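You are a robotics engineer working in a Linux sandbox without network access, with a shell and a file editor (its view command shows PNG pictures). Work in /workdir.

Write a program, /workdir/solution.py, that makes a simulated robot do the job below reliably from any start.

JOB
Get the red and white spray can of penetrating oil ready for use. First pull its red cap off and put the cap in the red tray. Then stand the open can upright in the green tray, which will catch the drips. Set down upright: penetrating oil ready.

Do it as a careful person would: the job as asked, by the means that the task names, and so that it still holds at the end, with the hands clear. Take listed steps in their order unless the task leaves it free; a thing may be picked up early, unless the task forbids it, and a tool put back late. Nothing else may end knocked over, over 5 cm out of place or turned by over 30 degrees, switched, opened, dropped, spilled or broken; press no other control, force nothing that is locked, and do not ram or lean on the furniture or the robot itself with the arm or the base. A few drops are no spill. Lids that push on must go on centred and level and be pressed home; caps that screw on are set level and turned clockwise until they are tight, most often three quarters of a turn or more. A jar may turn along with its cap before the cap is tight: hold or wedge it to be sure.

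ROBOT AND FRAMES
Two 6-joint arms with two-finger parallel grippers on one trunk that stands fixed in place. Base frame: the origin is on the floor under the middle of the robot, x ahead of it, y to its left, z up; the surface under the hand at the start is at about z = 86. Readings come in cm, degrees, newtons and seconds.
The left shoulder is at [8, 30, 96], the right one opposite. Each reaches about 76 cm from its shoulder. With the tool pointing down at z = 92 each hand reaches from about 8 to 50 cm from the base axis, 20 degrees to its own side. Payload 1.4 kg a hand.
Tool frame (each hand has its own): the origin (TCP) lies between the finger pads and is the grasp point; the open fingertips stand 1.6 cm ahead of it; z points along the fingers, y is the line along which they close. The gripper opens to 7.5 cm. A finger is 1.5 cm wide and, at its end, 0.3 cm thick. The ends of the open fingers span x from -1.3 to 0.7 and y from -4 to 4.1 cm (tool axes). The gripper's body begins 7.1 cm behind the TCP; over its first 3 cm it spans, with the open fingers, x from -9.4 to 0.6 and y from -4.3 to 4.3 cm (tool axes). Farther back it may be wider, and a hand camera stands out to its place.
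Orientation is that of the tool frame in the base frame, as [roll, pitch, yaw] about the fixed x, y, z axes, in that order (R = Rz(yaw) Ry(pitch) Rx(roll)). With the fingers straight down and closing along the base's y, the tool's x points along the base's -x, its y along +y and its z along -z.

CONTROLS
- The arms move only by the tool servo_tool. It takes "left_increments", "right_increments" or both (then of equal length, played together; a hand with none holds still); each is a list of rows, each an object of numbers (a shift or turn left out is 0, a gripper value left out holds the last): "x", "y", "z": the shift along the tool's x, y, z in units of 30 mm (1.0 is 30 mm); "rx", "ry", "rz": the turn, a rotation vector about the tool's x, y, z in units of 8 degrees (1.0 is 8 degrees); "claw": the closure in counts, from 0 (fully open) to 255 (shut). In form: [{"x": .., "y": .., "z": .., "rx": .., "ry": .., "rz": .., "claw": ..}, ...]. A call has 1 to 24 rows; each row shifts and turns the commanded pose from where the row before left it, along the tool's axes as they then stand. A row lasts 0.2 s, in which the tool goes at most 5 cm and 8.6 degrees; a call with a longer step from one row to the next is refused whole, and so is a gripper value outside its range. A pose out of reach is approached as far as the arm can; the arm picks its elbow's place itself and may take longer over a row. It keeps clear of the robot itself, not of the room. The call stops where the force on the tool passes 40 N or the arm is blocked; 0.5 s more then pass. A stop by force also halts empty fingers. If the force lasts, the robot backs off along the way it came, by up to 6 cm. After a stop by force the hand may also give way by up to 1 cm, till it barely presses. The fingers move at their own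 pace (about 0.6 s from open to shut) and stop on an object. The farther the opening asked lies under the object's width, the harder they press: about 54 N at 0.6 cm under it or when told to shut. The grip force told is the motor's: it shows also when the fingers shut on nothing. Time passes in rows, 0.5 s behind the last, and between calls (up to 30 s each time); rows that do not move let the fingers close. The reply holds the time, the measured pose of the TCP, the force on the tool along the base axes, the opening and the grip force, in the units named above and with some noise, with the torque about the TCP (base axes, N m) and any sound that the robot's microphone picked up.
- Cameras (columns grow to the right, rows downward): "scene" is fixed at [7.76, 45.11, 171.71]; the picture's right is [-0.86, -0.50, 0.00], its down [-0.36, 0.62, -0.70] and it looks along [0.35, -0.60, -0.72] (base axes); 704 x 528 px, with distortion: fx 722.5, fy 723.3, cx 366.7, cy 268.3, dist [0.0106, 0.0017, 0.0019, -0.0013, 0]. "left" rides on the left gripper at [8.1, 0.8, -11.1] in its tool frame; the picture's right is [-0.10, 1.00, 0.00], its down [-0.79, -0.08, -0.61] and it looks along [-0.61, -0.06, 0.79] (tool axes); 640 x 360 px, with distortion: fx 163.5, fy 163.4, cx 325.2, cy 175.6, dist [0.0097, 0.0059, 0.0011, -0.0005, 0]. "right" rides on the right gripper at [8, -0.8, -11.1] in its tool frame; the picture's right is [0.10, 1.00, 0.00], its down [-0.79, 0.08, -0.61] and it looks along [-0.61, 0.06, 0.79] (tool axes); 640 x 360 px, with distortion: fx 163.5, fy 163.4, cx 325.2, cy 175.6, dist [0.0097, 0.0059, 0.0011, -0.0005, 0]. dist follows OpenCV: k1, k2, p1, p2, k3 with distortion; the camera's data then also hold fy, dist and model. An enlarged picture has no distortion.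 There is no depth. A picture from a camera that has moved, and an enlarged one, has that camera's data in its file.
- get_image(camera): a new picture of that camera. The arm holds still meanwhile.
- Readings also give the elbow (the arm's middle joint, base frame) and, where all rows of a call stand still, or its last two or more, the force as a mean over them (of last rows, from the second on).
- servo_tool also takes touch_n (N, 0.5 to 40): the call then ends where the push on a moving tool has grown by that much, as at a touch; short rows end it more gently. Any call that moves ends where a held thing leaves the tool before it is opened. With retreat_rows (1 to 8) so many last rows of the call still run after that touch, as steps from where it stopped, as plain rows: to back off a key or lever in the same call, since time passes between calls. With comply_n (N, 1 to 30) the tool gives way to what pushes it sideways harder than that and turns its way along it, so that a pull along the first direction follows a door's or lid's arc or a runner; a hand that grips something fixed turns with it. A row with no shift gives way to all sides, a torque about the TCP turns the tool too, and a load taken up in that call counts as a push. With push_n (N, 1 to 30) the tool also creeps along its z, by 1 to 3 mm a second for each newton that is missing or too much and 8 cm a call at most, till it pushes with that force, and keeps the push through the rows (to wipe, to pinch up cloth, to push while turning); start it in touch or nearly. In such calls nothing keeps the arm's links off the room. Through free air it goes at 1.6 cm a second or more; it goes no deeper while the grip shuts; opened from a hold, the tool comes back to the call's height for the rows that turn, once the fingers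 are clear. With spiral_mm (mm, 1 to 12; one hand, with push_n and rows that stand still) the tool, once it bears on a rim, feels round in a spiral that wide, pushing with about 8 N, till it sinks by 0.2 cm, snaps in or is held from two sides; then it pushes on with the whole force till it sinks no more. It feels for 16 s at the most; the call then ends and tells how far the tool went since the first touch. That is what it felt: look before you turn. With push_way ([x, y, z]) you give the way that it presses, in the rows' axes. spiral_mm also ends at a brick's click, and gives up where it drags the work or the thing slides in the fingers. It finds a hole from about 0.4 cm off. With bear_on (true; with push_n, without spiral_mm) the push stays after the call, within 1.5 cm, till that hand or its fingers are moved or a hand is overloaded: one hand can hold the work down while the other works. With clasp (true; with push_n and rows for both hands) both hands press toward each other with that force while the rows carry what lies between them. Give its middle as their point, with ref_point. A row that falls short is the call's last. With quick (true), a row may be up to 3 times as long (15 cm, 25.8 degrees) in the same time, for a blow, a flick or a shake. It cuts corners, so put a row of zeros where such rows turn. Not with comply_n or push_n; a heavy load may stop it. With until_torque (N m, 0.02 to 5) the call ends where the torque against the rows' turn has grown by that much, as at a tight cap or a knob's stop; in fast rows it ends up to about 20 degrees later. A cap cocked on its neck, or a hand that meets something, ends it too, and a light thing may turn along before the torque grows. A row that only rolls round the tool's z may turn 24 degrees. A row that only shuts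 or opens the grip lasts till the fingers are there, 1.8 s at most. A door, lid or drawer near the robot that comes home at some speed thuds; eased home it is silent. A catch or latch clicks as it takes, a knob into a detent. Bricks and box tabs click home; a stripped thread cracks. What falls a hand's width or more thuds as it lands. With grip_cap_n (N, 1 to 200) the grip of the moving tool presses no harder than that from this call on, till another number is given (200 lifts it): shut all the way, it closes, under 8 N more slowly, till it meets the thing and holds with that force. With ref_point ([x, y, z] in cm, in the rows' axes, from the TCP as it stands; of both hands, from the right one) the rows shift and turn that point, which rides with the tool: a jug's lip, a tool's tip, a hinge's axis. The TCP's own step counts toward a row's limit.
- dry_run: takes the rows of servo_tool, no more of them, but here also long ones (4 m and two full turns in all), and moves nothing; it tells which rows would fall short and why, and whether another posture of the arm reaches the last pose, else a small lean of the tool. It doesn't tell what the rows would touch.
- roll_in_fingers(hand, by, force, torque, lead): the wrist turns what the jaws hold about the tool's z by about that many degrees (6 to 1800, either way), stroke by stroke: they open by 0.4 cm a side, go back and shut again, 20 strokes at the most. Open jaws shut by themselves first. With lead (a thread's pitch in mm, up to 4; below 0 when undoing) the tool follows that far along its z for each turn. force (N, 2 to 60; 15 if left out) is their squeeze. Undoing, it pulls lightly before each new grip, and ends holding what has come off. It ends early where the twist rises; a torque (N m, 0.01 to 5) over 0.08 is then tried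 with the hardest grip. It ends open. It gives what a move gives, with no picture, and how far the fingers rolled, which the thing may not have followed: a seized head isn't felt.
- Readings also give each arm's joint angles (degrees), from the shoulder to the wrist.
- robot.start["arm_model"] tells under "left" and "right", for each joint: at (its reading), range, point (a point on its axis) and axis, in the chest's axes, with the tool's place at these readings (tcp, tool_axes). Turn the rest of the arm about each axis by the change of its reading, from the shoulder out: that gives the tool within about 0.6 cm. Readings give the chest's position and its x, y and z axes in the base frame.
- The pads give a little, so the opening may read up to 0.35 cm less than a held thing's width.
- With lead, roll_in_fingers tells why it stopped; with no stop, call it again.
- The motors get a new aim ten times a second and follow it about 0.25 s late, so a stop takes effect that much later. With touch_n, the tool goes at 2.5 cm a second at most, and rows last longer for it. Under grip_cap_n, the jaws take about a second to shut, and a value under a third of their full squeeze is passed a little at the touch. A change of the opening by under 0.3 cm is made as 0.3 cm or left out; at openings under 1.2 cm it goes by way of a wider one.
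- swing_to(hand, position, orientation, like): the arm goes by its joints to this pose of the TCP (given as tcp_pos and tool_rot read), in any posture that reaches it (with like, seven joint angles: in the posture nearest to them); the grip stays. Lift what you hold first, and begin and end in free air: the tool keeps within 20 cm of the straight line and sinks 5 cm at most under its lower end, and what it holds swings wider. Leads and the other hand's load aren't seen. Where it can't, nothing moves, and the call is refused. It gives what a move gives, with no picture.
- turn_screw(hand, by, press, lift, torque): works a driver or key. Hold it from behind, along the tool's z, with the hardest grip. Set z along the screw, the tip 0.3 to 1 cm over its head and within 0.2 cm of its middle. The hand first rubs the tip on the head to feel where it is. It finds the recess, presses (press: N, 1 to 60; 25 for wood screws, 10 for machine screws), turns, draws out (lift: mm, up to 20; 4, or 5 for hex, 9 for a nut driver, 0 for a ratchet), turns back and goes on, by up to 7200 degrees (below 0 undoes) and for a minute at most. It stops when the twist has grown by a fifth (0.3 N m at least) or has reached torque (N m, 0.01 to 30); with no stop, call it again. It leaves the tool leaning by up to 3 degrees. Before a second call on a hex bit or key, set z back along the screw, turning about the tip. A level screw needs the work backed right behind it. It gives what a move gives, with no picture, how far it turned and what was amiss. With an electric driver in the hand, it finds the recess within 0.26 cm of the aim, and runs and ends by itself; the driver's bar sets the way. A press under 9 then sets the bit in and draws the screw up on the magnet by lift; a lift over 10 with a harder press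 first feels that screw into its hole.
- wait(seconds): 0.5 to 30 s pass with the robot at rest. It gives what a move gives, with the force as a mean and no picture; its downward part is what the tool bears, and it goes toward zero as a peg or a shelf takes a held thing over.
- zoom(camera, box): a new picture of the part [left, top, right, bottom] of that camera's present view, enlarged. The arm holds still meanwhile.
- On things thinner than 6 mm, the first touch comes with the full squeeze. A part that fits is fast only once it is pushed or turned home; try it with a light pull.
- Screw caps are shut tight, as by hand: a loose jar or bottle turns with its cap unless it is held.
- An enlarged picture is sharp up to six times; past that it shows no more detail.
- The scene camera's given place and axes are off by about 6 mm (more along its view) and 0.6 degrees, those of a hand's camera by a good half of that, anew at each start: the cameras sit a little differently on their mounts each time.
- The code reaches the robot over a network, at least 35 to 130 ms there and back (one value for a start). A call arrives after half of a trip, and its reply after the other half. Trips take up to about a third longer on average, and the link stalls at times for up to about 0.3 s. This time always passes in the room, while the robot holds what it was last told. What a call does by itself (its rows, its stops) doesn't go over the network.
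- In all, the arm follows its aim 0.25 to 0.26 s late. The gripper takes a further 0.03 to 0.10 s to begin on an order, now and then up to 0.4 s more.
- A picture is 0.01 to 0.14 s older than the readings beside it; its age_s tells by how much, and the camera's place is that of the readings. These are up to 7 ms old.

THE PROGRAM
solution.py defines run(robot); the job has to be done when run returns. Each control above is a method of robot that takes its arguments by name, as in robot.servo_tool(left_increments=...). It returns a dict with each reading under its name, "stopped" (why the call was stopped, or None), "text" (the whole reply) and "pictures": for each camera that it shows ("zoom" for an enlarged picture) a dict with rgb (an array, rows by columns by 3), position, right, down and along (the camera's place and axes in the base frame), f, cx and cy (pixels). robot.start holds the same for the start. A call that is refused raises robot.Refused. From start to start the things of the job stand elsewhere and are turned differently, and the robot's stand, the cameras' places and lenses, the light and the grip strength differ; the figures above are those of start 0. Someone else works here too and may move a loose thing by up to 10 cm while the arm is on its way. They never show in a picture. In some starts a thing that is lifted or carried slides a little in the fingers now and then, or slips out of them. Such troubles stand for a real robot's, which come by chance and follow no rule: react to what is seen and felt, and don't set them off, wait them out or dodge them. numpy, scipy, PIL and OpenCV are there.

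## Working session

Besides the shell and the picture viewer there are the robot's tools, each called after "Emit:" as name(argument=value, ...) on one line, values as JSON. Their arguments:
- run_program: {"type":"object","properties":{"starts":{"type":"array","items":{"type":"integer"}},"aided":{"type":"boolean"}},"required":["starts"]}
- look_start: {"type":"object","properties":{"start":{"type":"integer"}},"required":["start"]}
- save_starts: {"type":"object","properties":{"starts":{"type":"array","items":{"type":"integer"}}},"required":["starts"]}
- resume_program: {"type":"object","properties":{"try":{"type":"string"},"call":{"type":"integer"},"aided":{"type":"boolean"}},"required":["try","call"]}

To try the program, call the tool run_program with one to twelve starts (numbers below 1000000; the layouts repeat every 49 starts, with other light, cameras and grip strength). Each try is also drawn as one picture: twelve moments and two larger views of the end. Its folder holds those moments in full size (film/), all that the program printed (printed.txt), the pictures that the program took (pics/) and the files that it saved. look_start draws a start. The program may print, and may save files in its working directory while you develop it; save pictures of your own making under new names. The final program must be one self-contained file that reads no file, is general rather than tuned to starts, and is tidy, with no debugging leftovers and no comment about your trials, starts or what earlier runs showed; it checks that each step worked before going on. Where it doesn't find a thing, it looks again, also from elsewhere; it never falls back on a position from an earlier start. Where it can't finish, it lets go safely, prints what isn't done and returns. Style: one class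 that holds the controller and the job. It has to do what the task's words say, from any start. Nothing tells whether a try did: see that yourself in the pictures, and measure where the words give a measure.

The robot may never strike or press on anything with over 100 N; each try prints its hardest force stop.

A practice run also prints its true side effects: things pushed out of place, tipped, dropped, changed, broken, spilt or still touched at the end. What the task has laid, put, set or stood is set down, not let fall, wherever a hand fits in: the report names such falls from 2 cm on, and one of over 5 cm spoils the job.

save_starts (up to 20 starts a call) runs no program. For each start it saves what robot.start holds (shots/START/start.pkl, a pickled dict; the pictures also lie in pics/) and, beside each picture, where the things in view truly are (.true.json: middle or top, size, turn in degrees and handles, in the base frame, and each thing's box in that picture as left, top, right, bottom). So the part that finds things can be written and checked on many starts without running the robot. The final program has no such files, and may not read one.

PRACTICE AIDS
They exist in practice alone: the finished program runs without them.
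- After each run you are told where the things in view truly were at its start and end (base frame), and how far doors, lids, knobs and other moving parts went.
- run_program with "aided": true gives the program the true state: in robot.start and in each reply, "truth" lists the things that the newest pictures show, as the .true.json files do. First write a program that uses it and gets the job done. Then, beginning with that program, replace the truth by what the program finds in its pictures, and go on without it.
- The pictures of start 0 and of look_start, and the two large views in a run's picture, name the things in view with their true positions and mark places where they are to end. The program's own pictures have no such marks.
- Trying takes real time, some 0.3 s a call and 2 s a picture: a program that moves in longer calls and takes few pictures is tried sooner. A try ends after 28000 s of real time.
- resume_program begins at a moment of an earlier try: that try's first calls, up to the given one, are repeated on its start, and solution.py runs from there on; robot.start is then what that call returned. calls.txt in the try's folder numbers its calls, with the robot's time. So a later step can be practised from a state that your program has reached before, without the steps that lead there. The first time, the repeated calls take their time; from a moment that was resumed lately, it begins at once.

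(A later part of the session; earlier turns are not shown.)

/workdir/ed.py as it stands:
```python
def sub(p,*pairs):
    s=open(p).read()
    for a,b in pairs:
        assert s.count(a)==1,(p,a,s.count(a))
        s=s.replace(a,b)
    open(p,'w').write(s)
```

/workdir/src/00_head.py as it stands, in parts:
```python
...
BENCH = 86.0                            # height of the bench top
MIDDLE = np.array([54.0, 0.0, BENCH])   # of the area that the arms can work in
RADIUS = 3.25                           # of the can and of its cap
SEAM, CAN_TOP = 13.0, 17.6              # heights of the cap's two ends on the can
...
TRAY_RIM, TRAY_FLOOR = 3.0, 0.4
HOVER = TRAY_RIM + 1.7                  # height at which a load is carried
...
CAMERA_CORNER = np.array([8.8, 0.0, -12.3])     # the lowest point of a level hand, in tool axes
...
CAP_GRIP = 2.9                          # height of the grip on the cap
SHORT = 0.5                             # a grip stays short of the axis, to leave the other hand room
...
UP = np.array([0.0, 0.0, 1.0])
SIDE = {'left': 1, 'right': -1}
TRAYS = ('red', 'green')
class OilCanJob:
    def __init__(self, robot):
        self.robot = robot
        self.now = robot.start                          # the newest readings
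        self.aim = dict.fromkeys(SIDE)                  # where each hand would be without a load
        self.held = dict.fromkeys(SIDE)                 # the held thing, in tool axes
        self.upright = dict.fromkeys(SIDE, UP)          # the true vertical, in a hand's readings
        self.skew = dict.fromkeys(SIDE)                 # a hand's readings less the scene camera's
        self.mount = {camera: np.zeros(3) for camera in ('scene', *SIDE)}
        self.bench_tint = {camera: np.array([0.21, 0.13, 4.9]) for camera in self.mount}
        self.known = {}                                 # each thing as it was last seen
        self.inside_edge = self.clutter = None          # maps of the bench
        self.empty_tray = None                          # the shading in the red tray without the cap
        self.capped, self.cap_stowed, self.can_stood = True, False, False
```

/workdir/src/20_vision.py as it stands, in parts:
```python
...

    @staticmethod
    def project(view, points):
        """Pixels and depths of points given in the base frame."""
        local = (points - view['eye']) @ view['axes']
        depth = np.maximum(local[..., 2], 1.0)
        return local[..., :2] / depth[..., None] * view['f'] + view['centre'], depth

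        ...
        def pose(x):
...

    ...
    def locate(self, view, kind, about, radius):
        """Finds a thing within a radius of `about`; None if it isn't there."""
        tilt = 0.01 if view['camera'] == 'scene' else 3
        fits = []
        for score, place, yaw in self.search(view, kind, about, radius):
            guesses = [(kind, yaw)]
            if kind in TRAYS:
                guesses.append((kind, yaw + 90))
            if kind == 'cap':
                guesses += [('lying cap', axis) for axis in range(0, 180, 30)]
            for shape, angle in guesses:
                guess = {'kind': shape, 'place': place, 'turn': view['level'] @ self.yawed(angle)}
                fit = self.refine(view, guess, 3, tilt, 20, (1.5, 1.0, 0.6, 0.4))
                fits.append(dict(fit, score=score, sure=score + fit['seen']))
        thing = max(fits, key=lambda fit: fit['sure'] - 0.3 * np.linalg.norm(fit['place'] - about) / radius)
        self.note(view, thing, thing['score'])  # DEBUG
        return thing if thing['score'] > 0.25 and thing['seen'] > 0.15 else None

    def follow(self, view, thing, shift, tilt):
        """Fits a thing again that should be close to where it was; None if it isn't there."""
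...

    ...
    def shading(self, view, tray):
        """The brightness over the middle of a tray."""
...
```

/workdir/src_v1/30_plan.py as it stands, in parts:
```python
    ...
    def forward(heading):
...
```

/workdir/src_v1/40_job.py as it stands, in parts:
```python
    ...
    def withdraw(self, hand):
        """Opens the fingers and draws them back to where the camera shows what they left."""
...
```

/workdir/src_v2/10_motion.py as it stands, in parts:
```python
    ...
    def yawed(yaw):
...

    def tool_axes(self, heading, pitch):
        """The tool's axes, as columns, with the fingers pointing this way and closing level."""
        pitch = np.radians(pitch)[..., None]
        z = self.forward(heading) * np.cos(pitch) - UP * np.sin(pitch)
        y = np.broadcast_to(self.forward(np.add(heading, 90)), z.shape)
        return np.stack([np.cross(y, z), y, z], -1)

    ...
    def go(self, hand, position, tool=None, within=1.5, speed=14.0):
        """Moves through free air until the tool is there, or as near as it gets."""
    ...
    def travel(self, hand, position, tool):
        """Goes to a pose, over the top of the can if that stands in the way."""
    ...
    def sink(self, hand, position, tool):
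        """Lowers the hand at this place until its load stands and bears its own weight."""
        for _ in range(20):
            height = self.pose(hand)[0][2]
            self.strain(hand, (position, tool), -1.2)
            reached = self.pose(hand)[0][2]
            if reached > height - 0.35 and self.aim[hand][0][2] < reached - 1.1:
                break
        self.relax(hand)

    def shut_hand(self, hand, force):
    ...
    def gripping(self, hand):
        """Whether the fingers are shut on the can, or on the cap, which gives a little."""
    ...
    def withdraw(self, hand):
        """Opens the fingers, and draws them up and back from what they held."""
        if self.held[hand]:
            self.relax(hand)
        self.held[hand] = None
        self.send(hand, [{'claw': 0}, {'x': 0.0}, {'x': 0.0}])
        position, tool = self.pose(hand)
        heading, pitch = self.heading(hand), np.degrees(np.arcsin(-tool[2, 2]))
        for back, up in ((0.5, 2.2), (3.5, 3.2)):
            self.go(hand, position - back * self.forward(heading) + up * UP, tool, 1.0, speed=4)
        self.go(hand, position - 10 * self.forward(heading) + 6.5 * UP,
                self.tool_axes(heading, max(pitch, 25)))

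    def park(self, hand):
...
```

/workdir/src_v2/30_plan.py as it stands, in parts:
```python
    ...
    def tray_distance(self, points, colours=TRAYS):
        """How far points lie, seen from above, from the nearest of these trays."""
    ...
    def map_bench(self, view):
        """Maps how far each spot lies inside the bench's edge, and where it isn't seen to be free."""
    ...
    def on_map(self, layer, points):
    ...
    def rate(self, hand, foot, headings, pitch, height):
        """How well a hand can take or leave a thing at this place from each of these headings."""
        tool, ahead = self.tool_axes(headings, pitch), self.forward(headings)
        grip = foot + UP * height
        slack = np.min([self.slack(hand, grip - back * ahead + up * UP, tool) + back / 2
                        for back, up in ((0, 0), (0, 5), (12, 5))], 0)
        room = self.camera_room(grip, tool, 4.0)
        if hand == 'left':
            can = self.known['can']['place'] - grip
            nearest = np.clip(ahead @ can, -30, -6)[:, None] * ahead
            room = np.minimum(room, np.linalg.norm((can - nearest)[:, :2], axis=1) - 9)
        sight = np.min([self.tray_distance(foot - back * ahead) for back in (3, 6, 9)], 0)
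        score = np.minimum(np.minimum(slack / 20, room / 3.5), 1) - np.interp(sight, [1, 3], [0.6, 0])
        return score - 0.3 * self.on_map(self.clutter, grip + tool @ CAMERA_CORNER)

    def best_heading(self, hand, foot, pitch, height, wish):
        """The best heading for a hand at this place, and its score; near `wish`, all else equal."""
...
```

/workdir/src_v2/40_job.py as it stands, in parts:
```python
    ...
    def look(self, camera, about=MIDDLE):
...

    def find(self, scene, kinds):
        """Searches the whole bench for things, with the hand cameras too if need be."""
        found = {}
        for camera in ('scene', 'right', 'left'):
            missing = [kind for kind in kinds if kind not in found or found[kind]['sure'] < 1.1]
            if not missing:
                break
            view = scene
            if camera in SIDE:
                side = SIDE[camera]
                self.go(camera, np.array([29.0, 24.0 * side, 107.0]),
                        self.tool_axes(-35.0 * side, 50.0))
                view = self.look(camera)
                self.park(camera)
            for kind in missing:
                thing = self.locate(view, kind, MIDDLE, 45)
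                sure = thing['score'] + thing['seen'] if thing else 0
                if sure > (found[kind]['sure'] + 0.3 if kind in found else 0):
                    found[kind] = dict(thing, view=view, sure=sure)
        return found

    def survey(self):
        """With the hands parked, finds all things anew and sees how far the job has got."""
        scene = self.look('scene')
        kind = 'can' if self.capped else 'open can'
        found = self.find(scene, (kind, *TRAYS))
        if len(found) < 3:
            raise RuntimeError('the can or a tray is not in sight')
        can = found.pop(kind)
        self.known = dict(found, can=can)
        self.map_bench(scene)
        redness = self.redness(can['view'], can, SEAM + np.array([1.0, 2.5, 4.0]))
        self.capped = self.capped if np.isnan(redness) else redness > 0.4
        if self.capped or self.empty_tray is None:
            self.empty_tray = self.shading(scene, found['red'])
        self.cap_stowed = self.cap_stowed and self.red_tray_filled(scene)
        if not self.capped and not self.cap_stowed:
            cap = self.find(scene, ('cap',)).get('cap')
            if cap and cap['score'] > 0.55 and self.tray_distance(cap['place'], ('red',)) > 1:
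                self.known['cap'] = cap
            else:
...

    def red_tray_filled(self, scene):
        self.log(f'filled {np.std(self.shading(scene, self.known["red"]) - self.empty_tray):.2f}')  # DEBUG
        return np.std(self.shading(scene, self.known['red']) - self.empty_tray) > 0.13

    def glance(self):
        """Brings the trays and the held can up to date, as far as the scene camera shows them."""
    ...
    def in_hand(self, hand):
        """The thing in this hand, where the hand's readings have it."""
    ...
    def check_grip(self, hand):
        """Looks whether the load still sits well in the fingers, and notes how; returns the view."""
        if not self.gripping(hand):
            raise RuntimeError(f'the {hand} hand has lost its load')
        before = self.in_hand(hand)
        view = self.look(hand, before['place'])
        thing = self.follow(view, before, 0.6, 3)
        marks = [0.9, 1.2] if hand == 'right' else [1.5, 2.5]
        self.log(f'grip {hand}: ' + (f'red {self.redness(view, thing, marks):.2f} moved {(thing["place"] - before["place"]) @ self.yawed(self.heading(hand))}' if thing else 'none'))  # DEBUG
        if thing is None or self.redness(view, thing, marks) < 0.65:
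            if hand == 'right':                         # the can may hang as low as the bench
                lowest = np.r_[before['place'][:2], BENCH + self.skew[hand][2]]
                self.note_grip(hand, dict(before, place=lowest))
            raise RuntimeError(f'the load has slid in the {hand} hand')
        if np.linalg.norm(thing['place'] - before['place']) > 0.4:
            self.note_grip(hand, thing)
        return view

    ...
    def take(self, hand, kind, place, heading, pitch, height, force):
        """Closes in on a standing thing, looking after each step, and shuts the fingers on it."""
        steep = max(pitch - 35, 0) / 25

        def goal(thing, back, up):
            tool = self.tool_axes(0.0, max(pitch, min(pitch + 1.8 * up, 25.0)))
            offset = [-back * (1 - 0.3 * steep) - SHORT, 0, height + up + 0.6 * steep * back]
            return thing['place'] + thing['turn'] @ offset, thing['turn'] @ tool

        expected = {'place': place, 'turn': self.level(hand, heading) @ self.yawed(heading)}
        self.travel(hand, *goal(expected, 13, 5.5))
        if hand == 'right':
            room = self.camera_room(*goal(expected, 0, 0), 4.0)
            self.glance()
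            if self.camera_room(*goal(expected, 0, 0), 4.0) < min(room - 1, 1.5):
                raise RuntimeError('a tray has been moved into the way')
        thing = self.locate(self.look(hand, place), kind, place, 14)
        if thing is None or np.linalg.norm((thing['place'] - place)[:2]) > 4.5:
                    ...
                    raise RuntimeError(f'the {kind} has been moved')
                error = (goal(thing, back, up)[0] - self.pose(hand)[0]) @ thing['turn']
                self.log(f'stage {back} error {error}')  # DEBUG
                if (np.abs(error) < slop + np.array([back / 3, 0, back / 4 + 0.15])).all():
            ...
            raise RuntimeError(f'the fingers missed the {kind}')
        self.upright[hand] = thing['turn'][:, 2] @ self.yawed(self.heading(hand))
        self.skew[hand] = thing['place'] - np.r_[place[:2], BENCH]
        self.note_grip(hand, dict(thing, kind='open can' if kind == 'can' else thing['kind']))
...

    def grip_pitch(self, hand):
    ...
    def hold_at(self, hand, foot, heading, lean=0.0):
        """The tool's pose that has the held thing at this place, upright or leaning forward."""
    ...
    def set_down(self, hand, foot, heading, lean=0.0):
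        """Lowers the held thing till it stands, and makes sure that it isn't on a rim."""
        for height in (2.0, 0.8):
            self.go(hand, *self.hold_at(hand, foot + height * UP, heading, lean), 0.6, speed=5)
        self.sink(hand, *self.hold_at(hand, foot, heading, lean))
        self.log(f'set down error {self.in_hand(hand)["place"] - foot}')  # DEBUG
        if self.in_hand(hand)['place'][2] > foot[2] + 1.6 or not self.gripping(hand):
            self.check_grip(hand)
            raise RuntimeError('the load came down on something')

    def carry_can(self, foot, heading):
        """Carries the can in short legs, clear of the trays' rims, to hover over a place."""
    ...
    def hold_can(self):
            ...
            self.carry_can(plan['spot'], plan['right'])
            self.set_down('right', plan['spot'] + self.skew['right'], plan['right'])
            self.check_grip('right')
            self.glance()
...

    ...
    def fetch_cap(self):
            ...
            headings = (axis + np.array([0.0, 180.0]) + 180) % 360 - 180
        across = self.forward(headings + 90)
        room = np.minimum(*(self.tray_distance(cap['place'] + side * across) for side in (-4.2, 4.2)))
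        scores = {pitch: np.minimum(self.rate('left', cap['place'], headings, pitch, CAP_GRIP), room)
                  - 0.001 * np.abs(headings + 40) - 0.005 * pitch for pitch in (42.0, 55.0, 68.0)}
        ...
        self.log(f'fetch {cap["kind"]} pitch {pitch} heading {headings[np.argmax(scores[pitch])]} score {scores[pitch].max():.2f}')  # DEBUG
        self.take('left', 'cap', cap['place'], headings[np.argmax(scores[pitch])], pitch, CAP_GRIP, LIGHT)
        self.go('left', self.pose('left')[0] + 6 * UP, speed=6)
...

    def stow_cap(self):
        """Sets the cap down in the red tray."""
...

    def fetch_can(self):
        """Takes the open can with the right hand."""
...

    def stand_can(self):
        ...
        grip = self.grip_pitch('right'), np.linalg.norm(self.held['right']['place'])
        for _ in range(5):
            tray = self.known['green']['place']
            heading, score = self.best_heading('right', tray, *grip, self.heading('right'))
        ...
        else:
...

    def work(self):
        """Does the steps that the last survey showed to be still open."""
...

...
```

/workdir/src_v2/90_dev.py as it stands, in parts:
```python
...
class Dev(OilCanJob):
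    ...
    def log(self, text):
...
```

View /workdir/v/a.png

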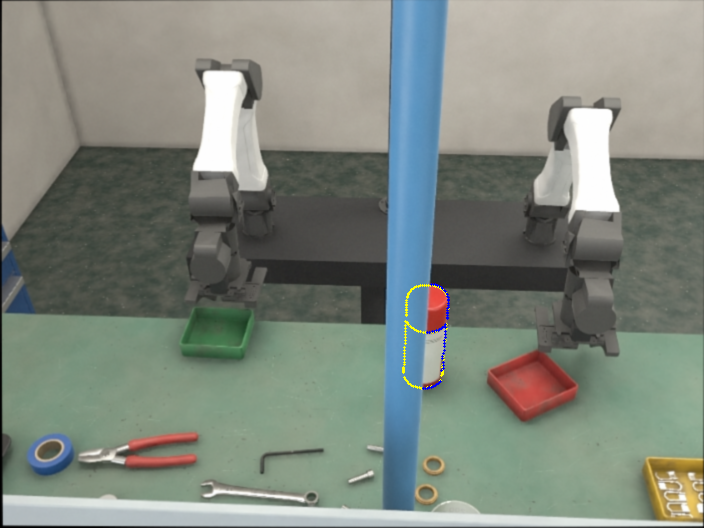

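```bash
cd /workdir && cp -r src src_v2b && python - <<'E'
from ed import sub
sub('src/20_vision.py',
("        return thing if thing['score'] > 0.25 and thing['seen'] > 0.15 else None\n",
 "        return thing if thing['score'] > 0.25 and thing['sure'] > 0.6 else None\n"))
sub('src/10_motion.py',
("""            reached = self.pose(hand)[0][2]
            if reached > height - 0.35 and self.aim[hand][0][2] < reached - 1.1:
                break
""","""            reached = self.pose(hand)[0][2]
            lead = np.interp(reached - position[2], [0.5, 1.5], [1.1, 2.5])     # joints stick a little
            if reached > height - 0.35 and self.aim[hand][0][2] < reached - lead:
                break
"""))
sub('src/00_head.py',
("        self.inside_edge = self.clutter = None ", "        self.failed = {hand: [] for hand in SIDE}       # headings from which a grip has just failed\n        self.inside_edge = self.clutter = None "))
sub('src/30_plan.py',
("""        return score - 0.3 * self.on_map(self.clutter, grip + tool @ CAMERA_CORNER)
""","""        score -= sum(np.interp(np.abs(headings - tried), [0, 20], [0.2, 0]) for tried in self.failed[hand])
        return score - 0.3 * self.on_map(self.clutter, grip + tool @ CAMERA_CORNER)
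"""))
s=open('src/40_job.py').read()
a=s.index("    def find(self, scene, kinds):"); b=s.index("    def red_tray_filled")
s=s[:a]+'''    def find(self, scene, kinds):
        """Searches the whole bench for things, with the hand cameras too if need be."""
        found = {kind: self.locate(scene, kind, MIDDLE, 45) for kind in kinds}
        doubtful = [kind for kind in kinds if not found[kind] or found[kind]['sure'] < 0.85]
        for hand in ('right', 'left'):
            if not doubtful:
                break
            self.go(hand, np.array([29.0, 24.0 * SIDE[hand], 107.0]),
                    self.tool_axes(-35.0 * SIDE[hand], 50.0))
            view = self.look(hand)
            self.park(hand)
            for kind in doubtful.copy():
                thing = self.locate(view, kind, MIDDLE, 45)
                if thing and thing['sure'] > 1.2 and abs(thing['place'][2] - BENCH) < 3.5:
                    doubtful.remove(kind)
                    if not found[kind] or self.apart(thing['place'], found[kind]['place']) > 5:
                        found[kind] = dict(thing, place=np.r_[thing['place'][:2], BENCH])
        return found

    def survey(self):
        """With the hands parked, finds all things anew and sees how far the job has got."""
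        scene = self.look('scene')
        kind = 'can' if self.capped else 'open can'
        found = self.find(scene, (kind, *TRAYS))
        if not all(found.values()):
            raise RuntimeError('the can or a tray is not in sight')
        can = found.pop(kind)
        self.known = dict(found, can=can)
        self.map_bench(scene)
        self.can_stood = self.apart(can['place'], found['green']['place']) < 4
        if not self.cap_stowed and can['camera'] == 'scene':
            redness = self.redness(scene, can, SEAM + np.array([1.0, 2.5, 4.0]))
            self.capped = not redness < 0.15 if self.capped else redness > 0.4
        if self.capped or self.empty_tray is None:
            self.empty_tray = self.shading(scene, found['red'])
        if not self.capped and not (self.cap_stowed and self.red_tray_filled(scene)):
            cap = self.find(scene, ('cap',))['cap']
            if cap and cap['score'] > 0.55 and self.tray_distance(cap['place'], ('red',)) > 1:
                self.known['cap'], self.cap_stowed = cap, False
            elif self.red_tray_filled(scene):
                self.cap_stowed = True
        self.log(f'survey capped {self.capped} stowed {self.cap_stowed} stood {self.can_stood} {can["place"] - found["green"]["place"]}')  # DEBUG

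'''+s[b:]
open('src/40_job.py','w').write(s)
sub('src/20_vision.py',
("fits.append(dict(fit, score=score, sure=score + fit['seen']))","fits.append(dict(fit, score=score, sure=score + fit['seen'], camera=view['camera']))"))
sub('src/10_motion.py',
("""    def tool_axes(self""","""    @staticmethod
    def apart(one, other):
        \"\"\"The distance between places as seen from above.\"\"\"
        return np.linalg.norm((one - other)[..., :2], axis=-1)

    def tool_axes(self"""))
E
grep -n "\[:2\])\|\[:, :2\], axis\|\[\.\.\., :2\], axis" src/*.py
```

```text
src/10_motion.py:15:        return np.linalg.norm((one - other)[..., :2], axis=-1)
src/20_vision.py:210:        member = np.zeros(lines.shape[:2])
src/30_plan.py:49:            hidden |= np.linalg.norm((sight - can)[..., :2], axis=-1) < RADIUS + 1
src/30_plan.py:69:            room = np.minimum(room, np.linalg.norm((can - nearest)[:, :2], axis=1) - 9)
src/40_job.py:133:        if thing is None or np.linalg.norm((thing['place'] - place)[:2]) > 4.5:
src/40_job.py:187:        legs = int(max(np.linalg.norm((foot - start)[:2]) / 9, abs(heading - facing) / 25)) + 1
src/40_job.py:206:        distance = np.linalg.norm((spots - foot)[:, :2], axis=1)
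src/40_job.py:343:            if np.linalg.norm((tray - self.known['can']['place'])[:2]) < 0.7:
```

```bash
cd /workdir && python - <<'E'
from ed import sub
sub('src/30_plan.py',
("hidden |= np.linalg.norm((sight - can)[..., :2], axis=-1) < RADIUS + 1","hidden |= self.apart(sight, can) < RADIUS + 1"),
("room = np.minimum(room, np.linalg.norm((can - nearest)[:, :2], axis=1) - 9)","room = np.minimum(room, self.apart(can, nearest) - 9)"))
sub('src/40_job.py',
("            self.capped = not redness < 0.15 if self.capped else redness > 0.4\n",
 "            if redness < 0.15 or redness > 0.4:\n                self.capped = redness > 0.4\n"),
("np.linalg.norm((thing['place'] - place)[:2]) > 4.5","self.apart(thing['place'], place) > 4.5"),
("np.linalg.norm((foot - start)[:2]) / 9","self.apart(foot, start) / 9"),
("np.linalg.norm((spots - foot)[:, :2], axis=1)","self.apart(spots, foot)"),
("np.linalg.norm((tray - self.known['can']['place'])[:2]) < 0.7","self.apart(tray, self.known['can']['place']) < 0.7"),
("""        steep = max(pitch - 35, 0) / 25

        def goal(thing, back, up):
            tool = self.tool_axes(0.0, max(pitch, min(pitch + 1.8 * up, 25.0)))
            offset = [-back * (1 - 0.3 * steep) - SHORT, 0, height + up + 0.6 * steep * back]
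            return thing['place'] + thing['turn'] @ offset, thing['turn'] @ tool

""","""        def goal(thing, back, up):
            tool = self.tool_axes(0.0, max(pitch, min(pitch + 1.8 * up, 25.0)))
            if kind == 'cap':                           # from above, as it is no higher than a tray
                back, up = 0.6 * back, up + 0.7 * back
            return thing['place'] + thing['turn'] @ [-back - SHORT, 0, height + up], thing['turn'] @ tool

        self.failed[hand].append(heading)
"""),
("""        self.upright[hand] = thing['turn'][:, 2] @ self.yawed(self.heading(hand))
        self.skew""","""        self.failed[hand].clear()
        self.upright[hand] = thing['turn'][:, 2] @ self.yawed(self.heading(hand))
        self.skew"""),
("""        \"\"\"Lowers the held thing till it stands, and makes sure that it isn't on a rim.\"\"\"
        for height in (2.0, 0.8):
            self.go(hand, *self.hold_at(hand, foot + height * UP, heading, lean), 0.6, speed=5)
        self.sink(hand, *self.hold_at(hand, foot, heading, lean))
        self.log(f'set down error {self.in_hand(hand)["place"] - foot}')  # DEBUG
        if self.in_hand(hand)['place'][2] > foot[2] + 1.6 or not self.gripping(hand):
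            self.check_grip(hand)
            raise RuntimeError('the load came down on something')
""","""        \"\"\"Lowers the held thing till it stands. False if it came down on a rim or the like.\"\"\"
        self.go(hand, *self.hold_at(hand, foot + (TRAY_RIM + 0.3) * UP, heading, lean), 0.6, speed=5)
        self.sink(hand, *self.hold_at(hand, foot, heading, lean))
        self.log(f'set down error {self.in_hand(hand)["place"] - foot}')  # DEBUG
        if self.in_hand(hand)['place'][2] < foot[2] + 1.6 and self.gripping(hand):
            return True
        self.check_grip(hand)
        self.go(hand, *self.hold_at(hand, foot + (HOVER + 1) * UP, heading, lean), speed=5)
        return False
"""),
("""            self.set_down('right', plan['spot'] + self.skew['right'], plan['right'])
""","""            if not self.set_down('right', plan['spot'] + self.skew['right'], plan['right']):
                raise RuntimeError('the can came down on something')
"""),
("""        across = self.forward(headings + 90)
        room = np.minimum(*(self.tray_distance(cap['place'] + side * across) for side in (-4.2, 4.2)))
""","""        room = np.min([self.tray_distance(cap['place'] + 4.5 * self.forward(headings + side))
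                       for side in (-130, -90, -70, 70, 90, 130)], 0) - 0.3
"""),
("""        self.take('left', 'cap',""","""        if scores[pitch].max() < -0.8:
            raise RuntimeError('the cap lies where the hand cannot take it')
        self.take('left', 'cap',"""),
)
s=open('src/40_job.py').read()
a=s.index("    def stow_cap(self):"); b=s.index("    def fetch_can")
s=s[:a]+'''    def lower_cap(self):
        """Brings the cap over the red tray, as the hand's camera sees both, and sets it down.

        False if the tray was not where it seemed to be.
        """
        place = self.known['red']['place']
        pitch = np.clip(self.grip_pitch('left'), 32, 40)
        lean = pitch - self.grip_pitch('left')
        low_side = RADIUS * abs(np.sin(np.radians(lean))) * UP
        heading, score = self.best_heading('left', place, pitch, CAP_GRIP, self.heading('left'))
        self.log(f'put left {score:.2f} at {heading}')  # DEBUG
        before = place + low_side + (HOVER + 0.8) * UP - 5 * self.forward(heading)
        self.travel('left', *self.hold_at('left', before, heading, lean))
        self.failed['left'].append(heading)
        tray = self.locate(self.check_grip('left'), 'red', place, 14)
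        if tray is None or tray['sure'] < 0.9:
            return False
        if self.apart(tray['place'], place) > 4.5:
            self.known['red'] = dict(tray, place=np.r_[(tray['place'] - self.skew['left'])[:2], BENCH])
            return False
        self.upright['left'] = tray['turn'][:, 2] @ self.yawed(heading)
        self.go('left', *self.hold_at('left', tray['place'] + low_side + HOVER * UP, heading, lean), speed=6)
        tray = self.follow(self.check_grip('left'), tray, 0.5, 1.5)
        return tray and self.set_down('left', tray['place'] + low_side + TRAY_FLOOR * UP, heading, lean)

    def stow_cap(self):
        """Leaves the cap in the red tray."""
        start = self.pose('left')
        for _ in range(5):
            self.glance()
            if self.lower_cap():
                break
            self.log('SETBACK again')  # DEBUG
            self.travel('left', *start)
        else:
            raise RuntimeError('the cap does not get into the red tray')
        self.withdraw('left')
        self.park('left')
        self.cap_stowed = True
        if not self.red_tray_filled(self.glance()):
            raise RuntimeError('the cap is not seen in the red tray')

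'''+s[b:]
a=s.index("        for _ in range(5):\n            tray = self.known['green']"); b=s.index("    def work")
s=s[:a]+'''        for _ in range(6):
            tray = self.known['green']['place']
            heading, score = self.best_heading('right', tray, *grip, self.heading('right'))
            self.log(f'put right {score:.2f} at {heading}')  # DEBUG
            self.carry_can(tray, heading)
            self.glance()
            floor = np.r_[self.known['green']['place'][:2], BENCH + TRAY_FLOOR]
            if (self.apart(floor, self.known['can']['place']) < 0.7
                    and self.set_down('right', floor + self.skew['right'], heading)):
                break
        else:
            raise RuntimeError('the can does not get into the green tray')
        self.withdraw('right')
        self.park('right')

'''+s[b:]
open('src/40_job.py','w').write(s)
sub('src/40_job.py',
("""        if self.held[hand]:
""" if 0 else """        thing = self.follow(view, before, 0.6, 3)
""","""        thing = self.follow(view, before, 0.6, 3)
        if hand == 'left' and (thing is None or thing['seen'] < 0.4):
            thing = self.follow(view, before, 1.4, 10)
"""))
E
./build.sh
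```

```text
1113 solution.py
```

```bash
cd /workdir && python - <<'E'
from ed import sub
sub('src/40_job.py',
("""        self.go(hand, *self.hold_at(hand, foot + (TRAY_RIM + 0.3) * UP, heading, lean), 0.6, speed=5)
""",""),
("back, up = 0.6 * back, up + 0.7 * back","back, up = 0.65 * back, up + 0.55 * back"),
("""        room = np.min([self.tray_distance(cap['place'] + 4.5 * self.forward(headings + side))
                       for side in (-130, -90, -70, 70, 90, 130)], 0) - 0.3
""","""        fingers = [cap['place'] + 4.3 * self.forward(headings + side) for side in (-115, -80, 80, 115)]
        room = 2 * self.tray_distance(np.array(fingers)).min(0) - 1
"""),
("scores[pitch].max() < -0.8","scores[pitch].max() < -1.1"))
sub('src/00_head.py',("# headings from which a grip has just failed","# headings that a hand has tried in vain"))
E
./build.sh
```

```text
1112 solution.py
```

Emit:
run_program(starts=[17], aided=true)

```text
start 17: the program ran to its end; ended at 143 s after 122 calls; force stops 0; side effects: none; picture: runs/020_start17/film.png
truly, at the start (base frame, cm): penetrating oil can middle [42.2, 2.7, 94.1], turned -126.0 degrees; reject tray top [53.7, 22.4, 86.4], turned -162.0 degrees; good tray top [50.3, -23.3, 86.4], turned -107.0 degrees; green pass tray middle [50.3, -23.3, 87.5], turned -107.0 degrees; red reject tray middle [53.7, 22.4, 87.5], turned -162.0 degrees; pliers middle [65.3, -38.2, 86.8], turned -80.0 degrees; hex key middle [66.0, -15.0, 86.2], turned -82.0 degrees; lid middle [42.2, 2.7, 101.3], turned -126.0 degrees; yellow clip tray middle [70.0, 42.0, 87.5], turned -90.0 degrees; spanner middle [72.0, -19.0, 86.4], turned -94.0 degrees; insulating tape middle [67.0, -51.0, 86.9], turned -90.0 degrees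; scorched ring middle [66.0, 6.0, 86.3], turned -90.0 degrees; steel setting disc middle [75.0, -40.0, 86.5], turned -90.0 degrees; socket screw middle [63.5, -2.1, 86.5], turned -102.0 degrees; socket screw middle [68.7, -4.6, 86.5], turned -66.0 degrees; scorched ring middle [71.0, 4.8, 86.3], turned -90.0 degrees
truly, at the end (base frame, cm): penetrating oil can middle [50.9, -23.3, 94.5], turned -162.0 degrees; reject tray top [54.0, 22.1, 86.4], turned -162.0 degrees; good tray top [50.6, -23.0, 86.4], turned -108.0 degrees; green pass tray middle [50.6, -23.0, 87.5], turned -108.0 degrees; lid middle [54.1, 21.8, 88.7], turned -97.0 degrees; red reject tray middle [54.0, 22.1, 87.5], turned -162.0 degrees; pliers middle [65.3, -38.2, 86.8], turned -80.0 degrees
Penetrating oil ready.
```

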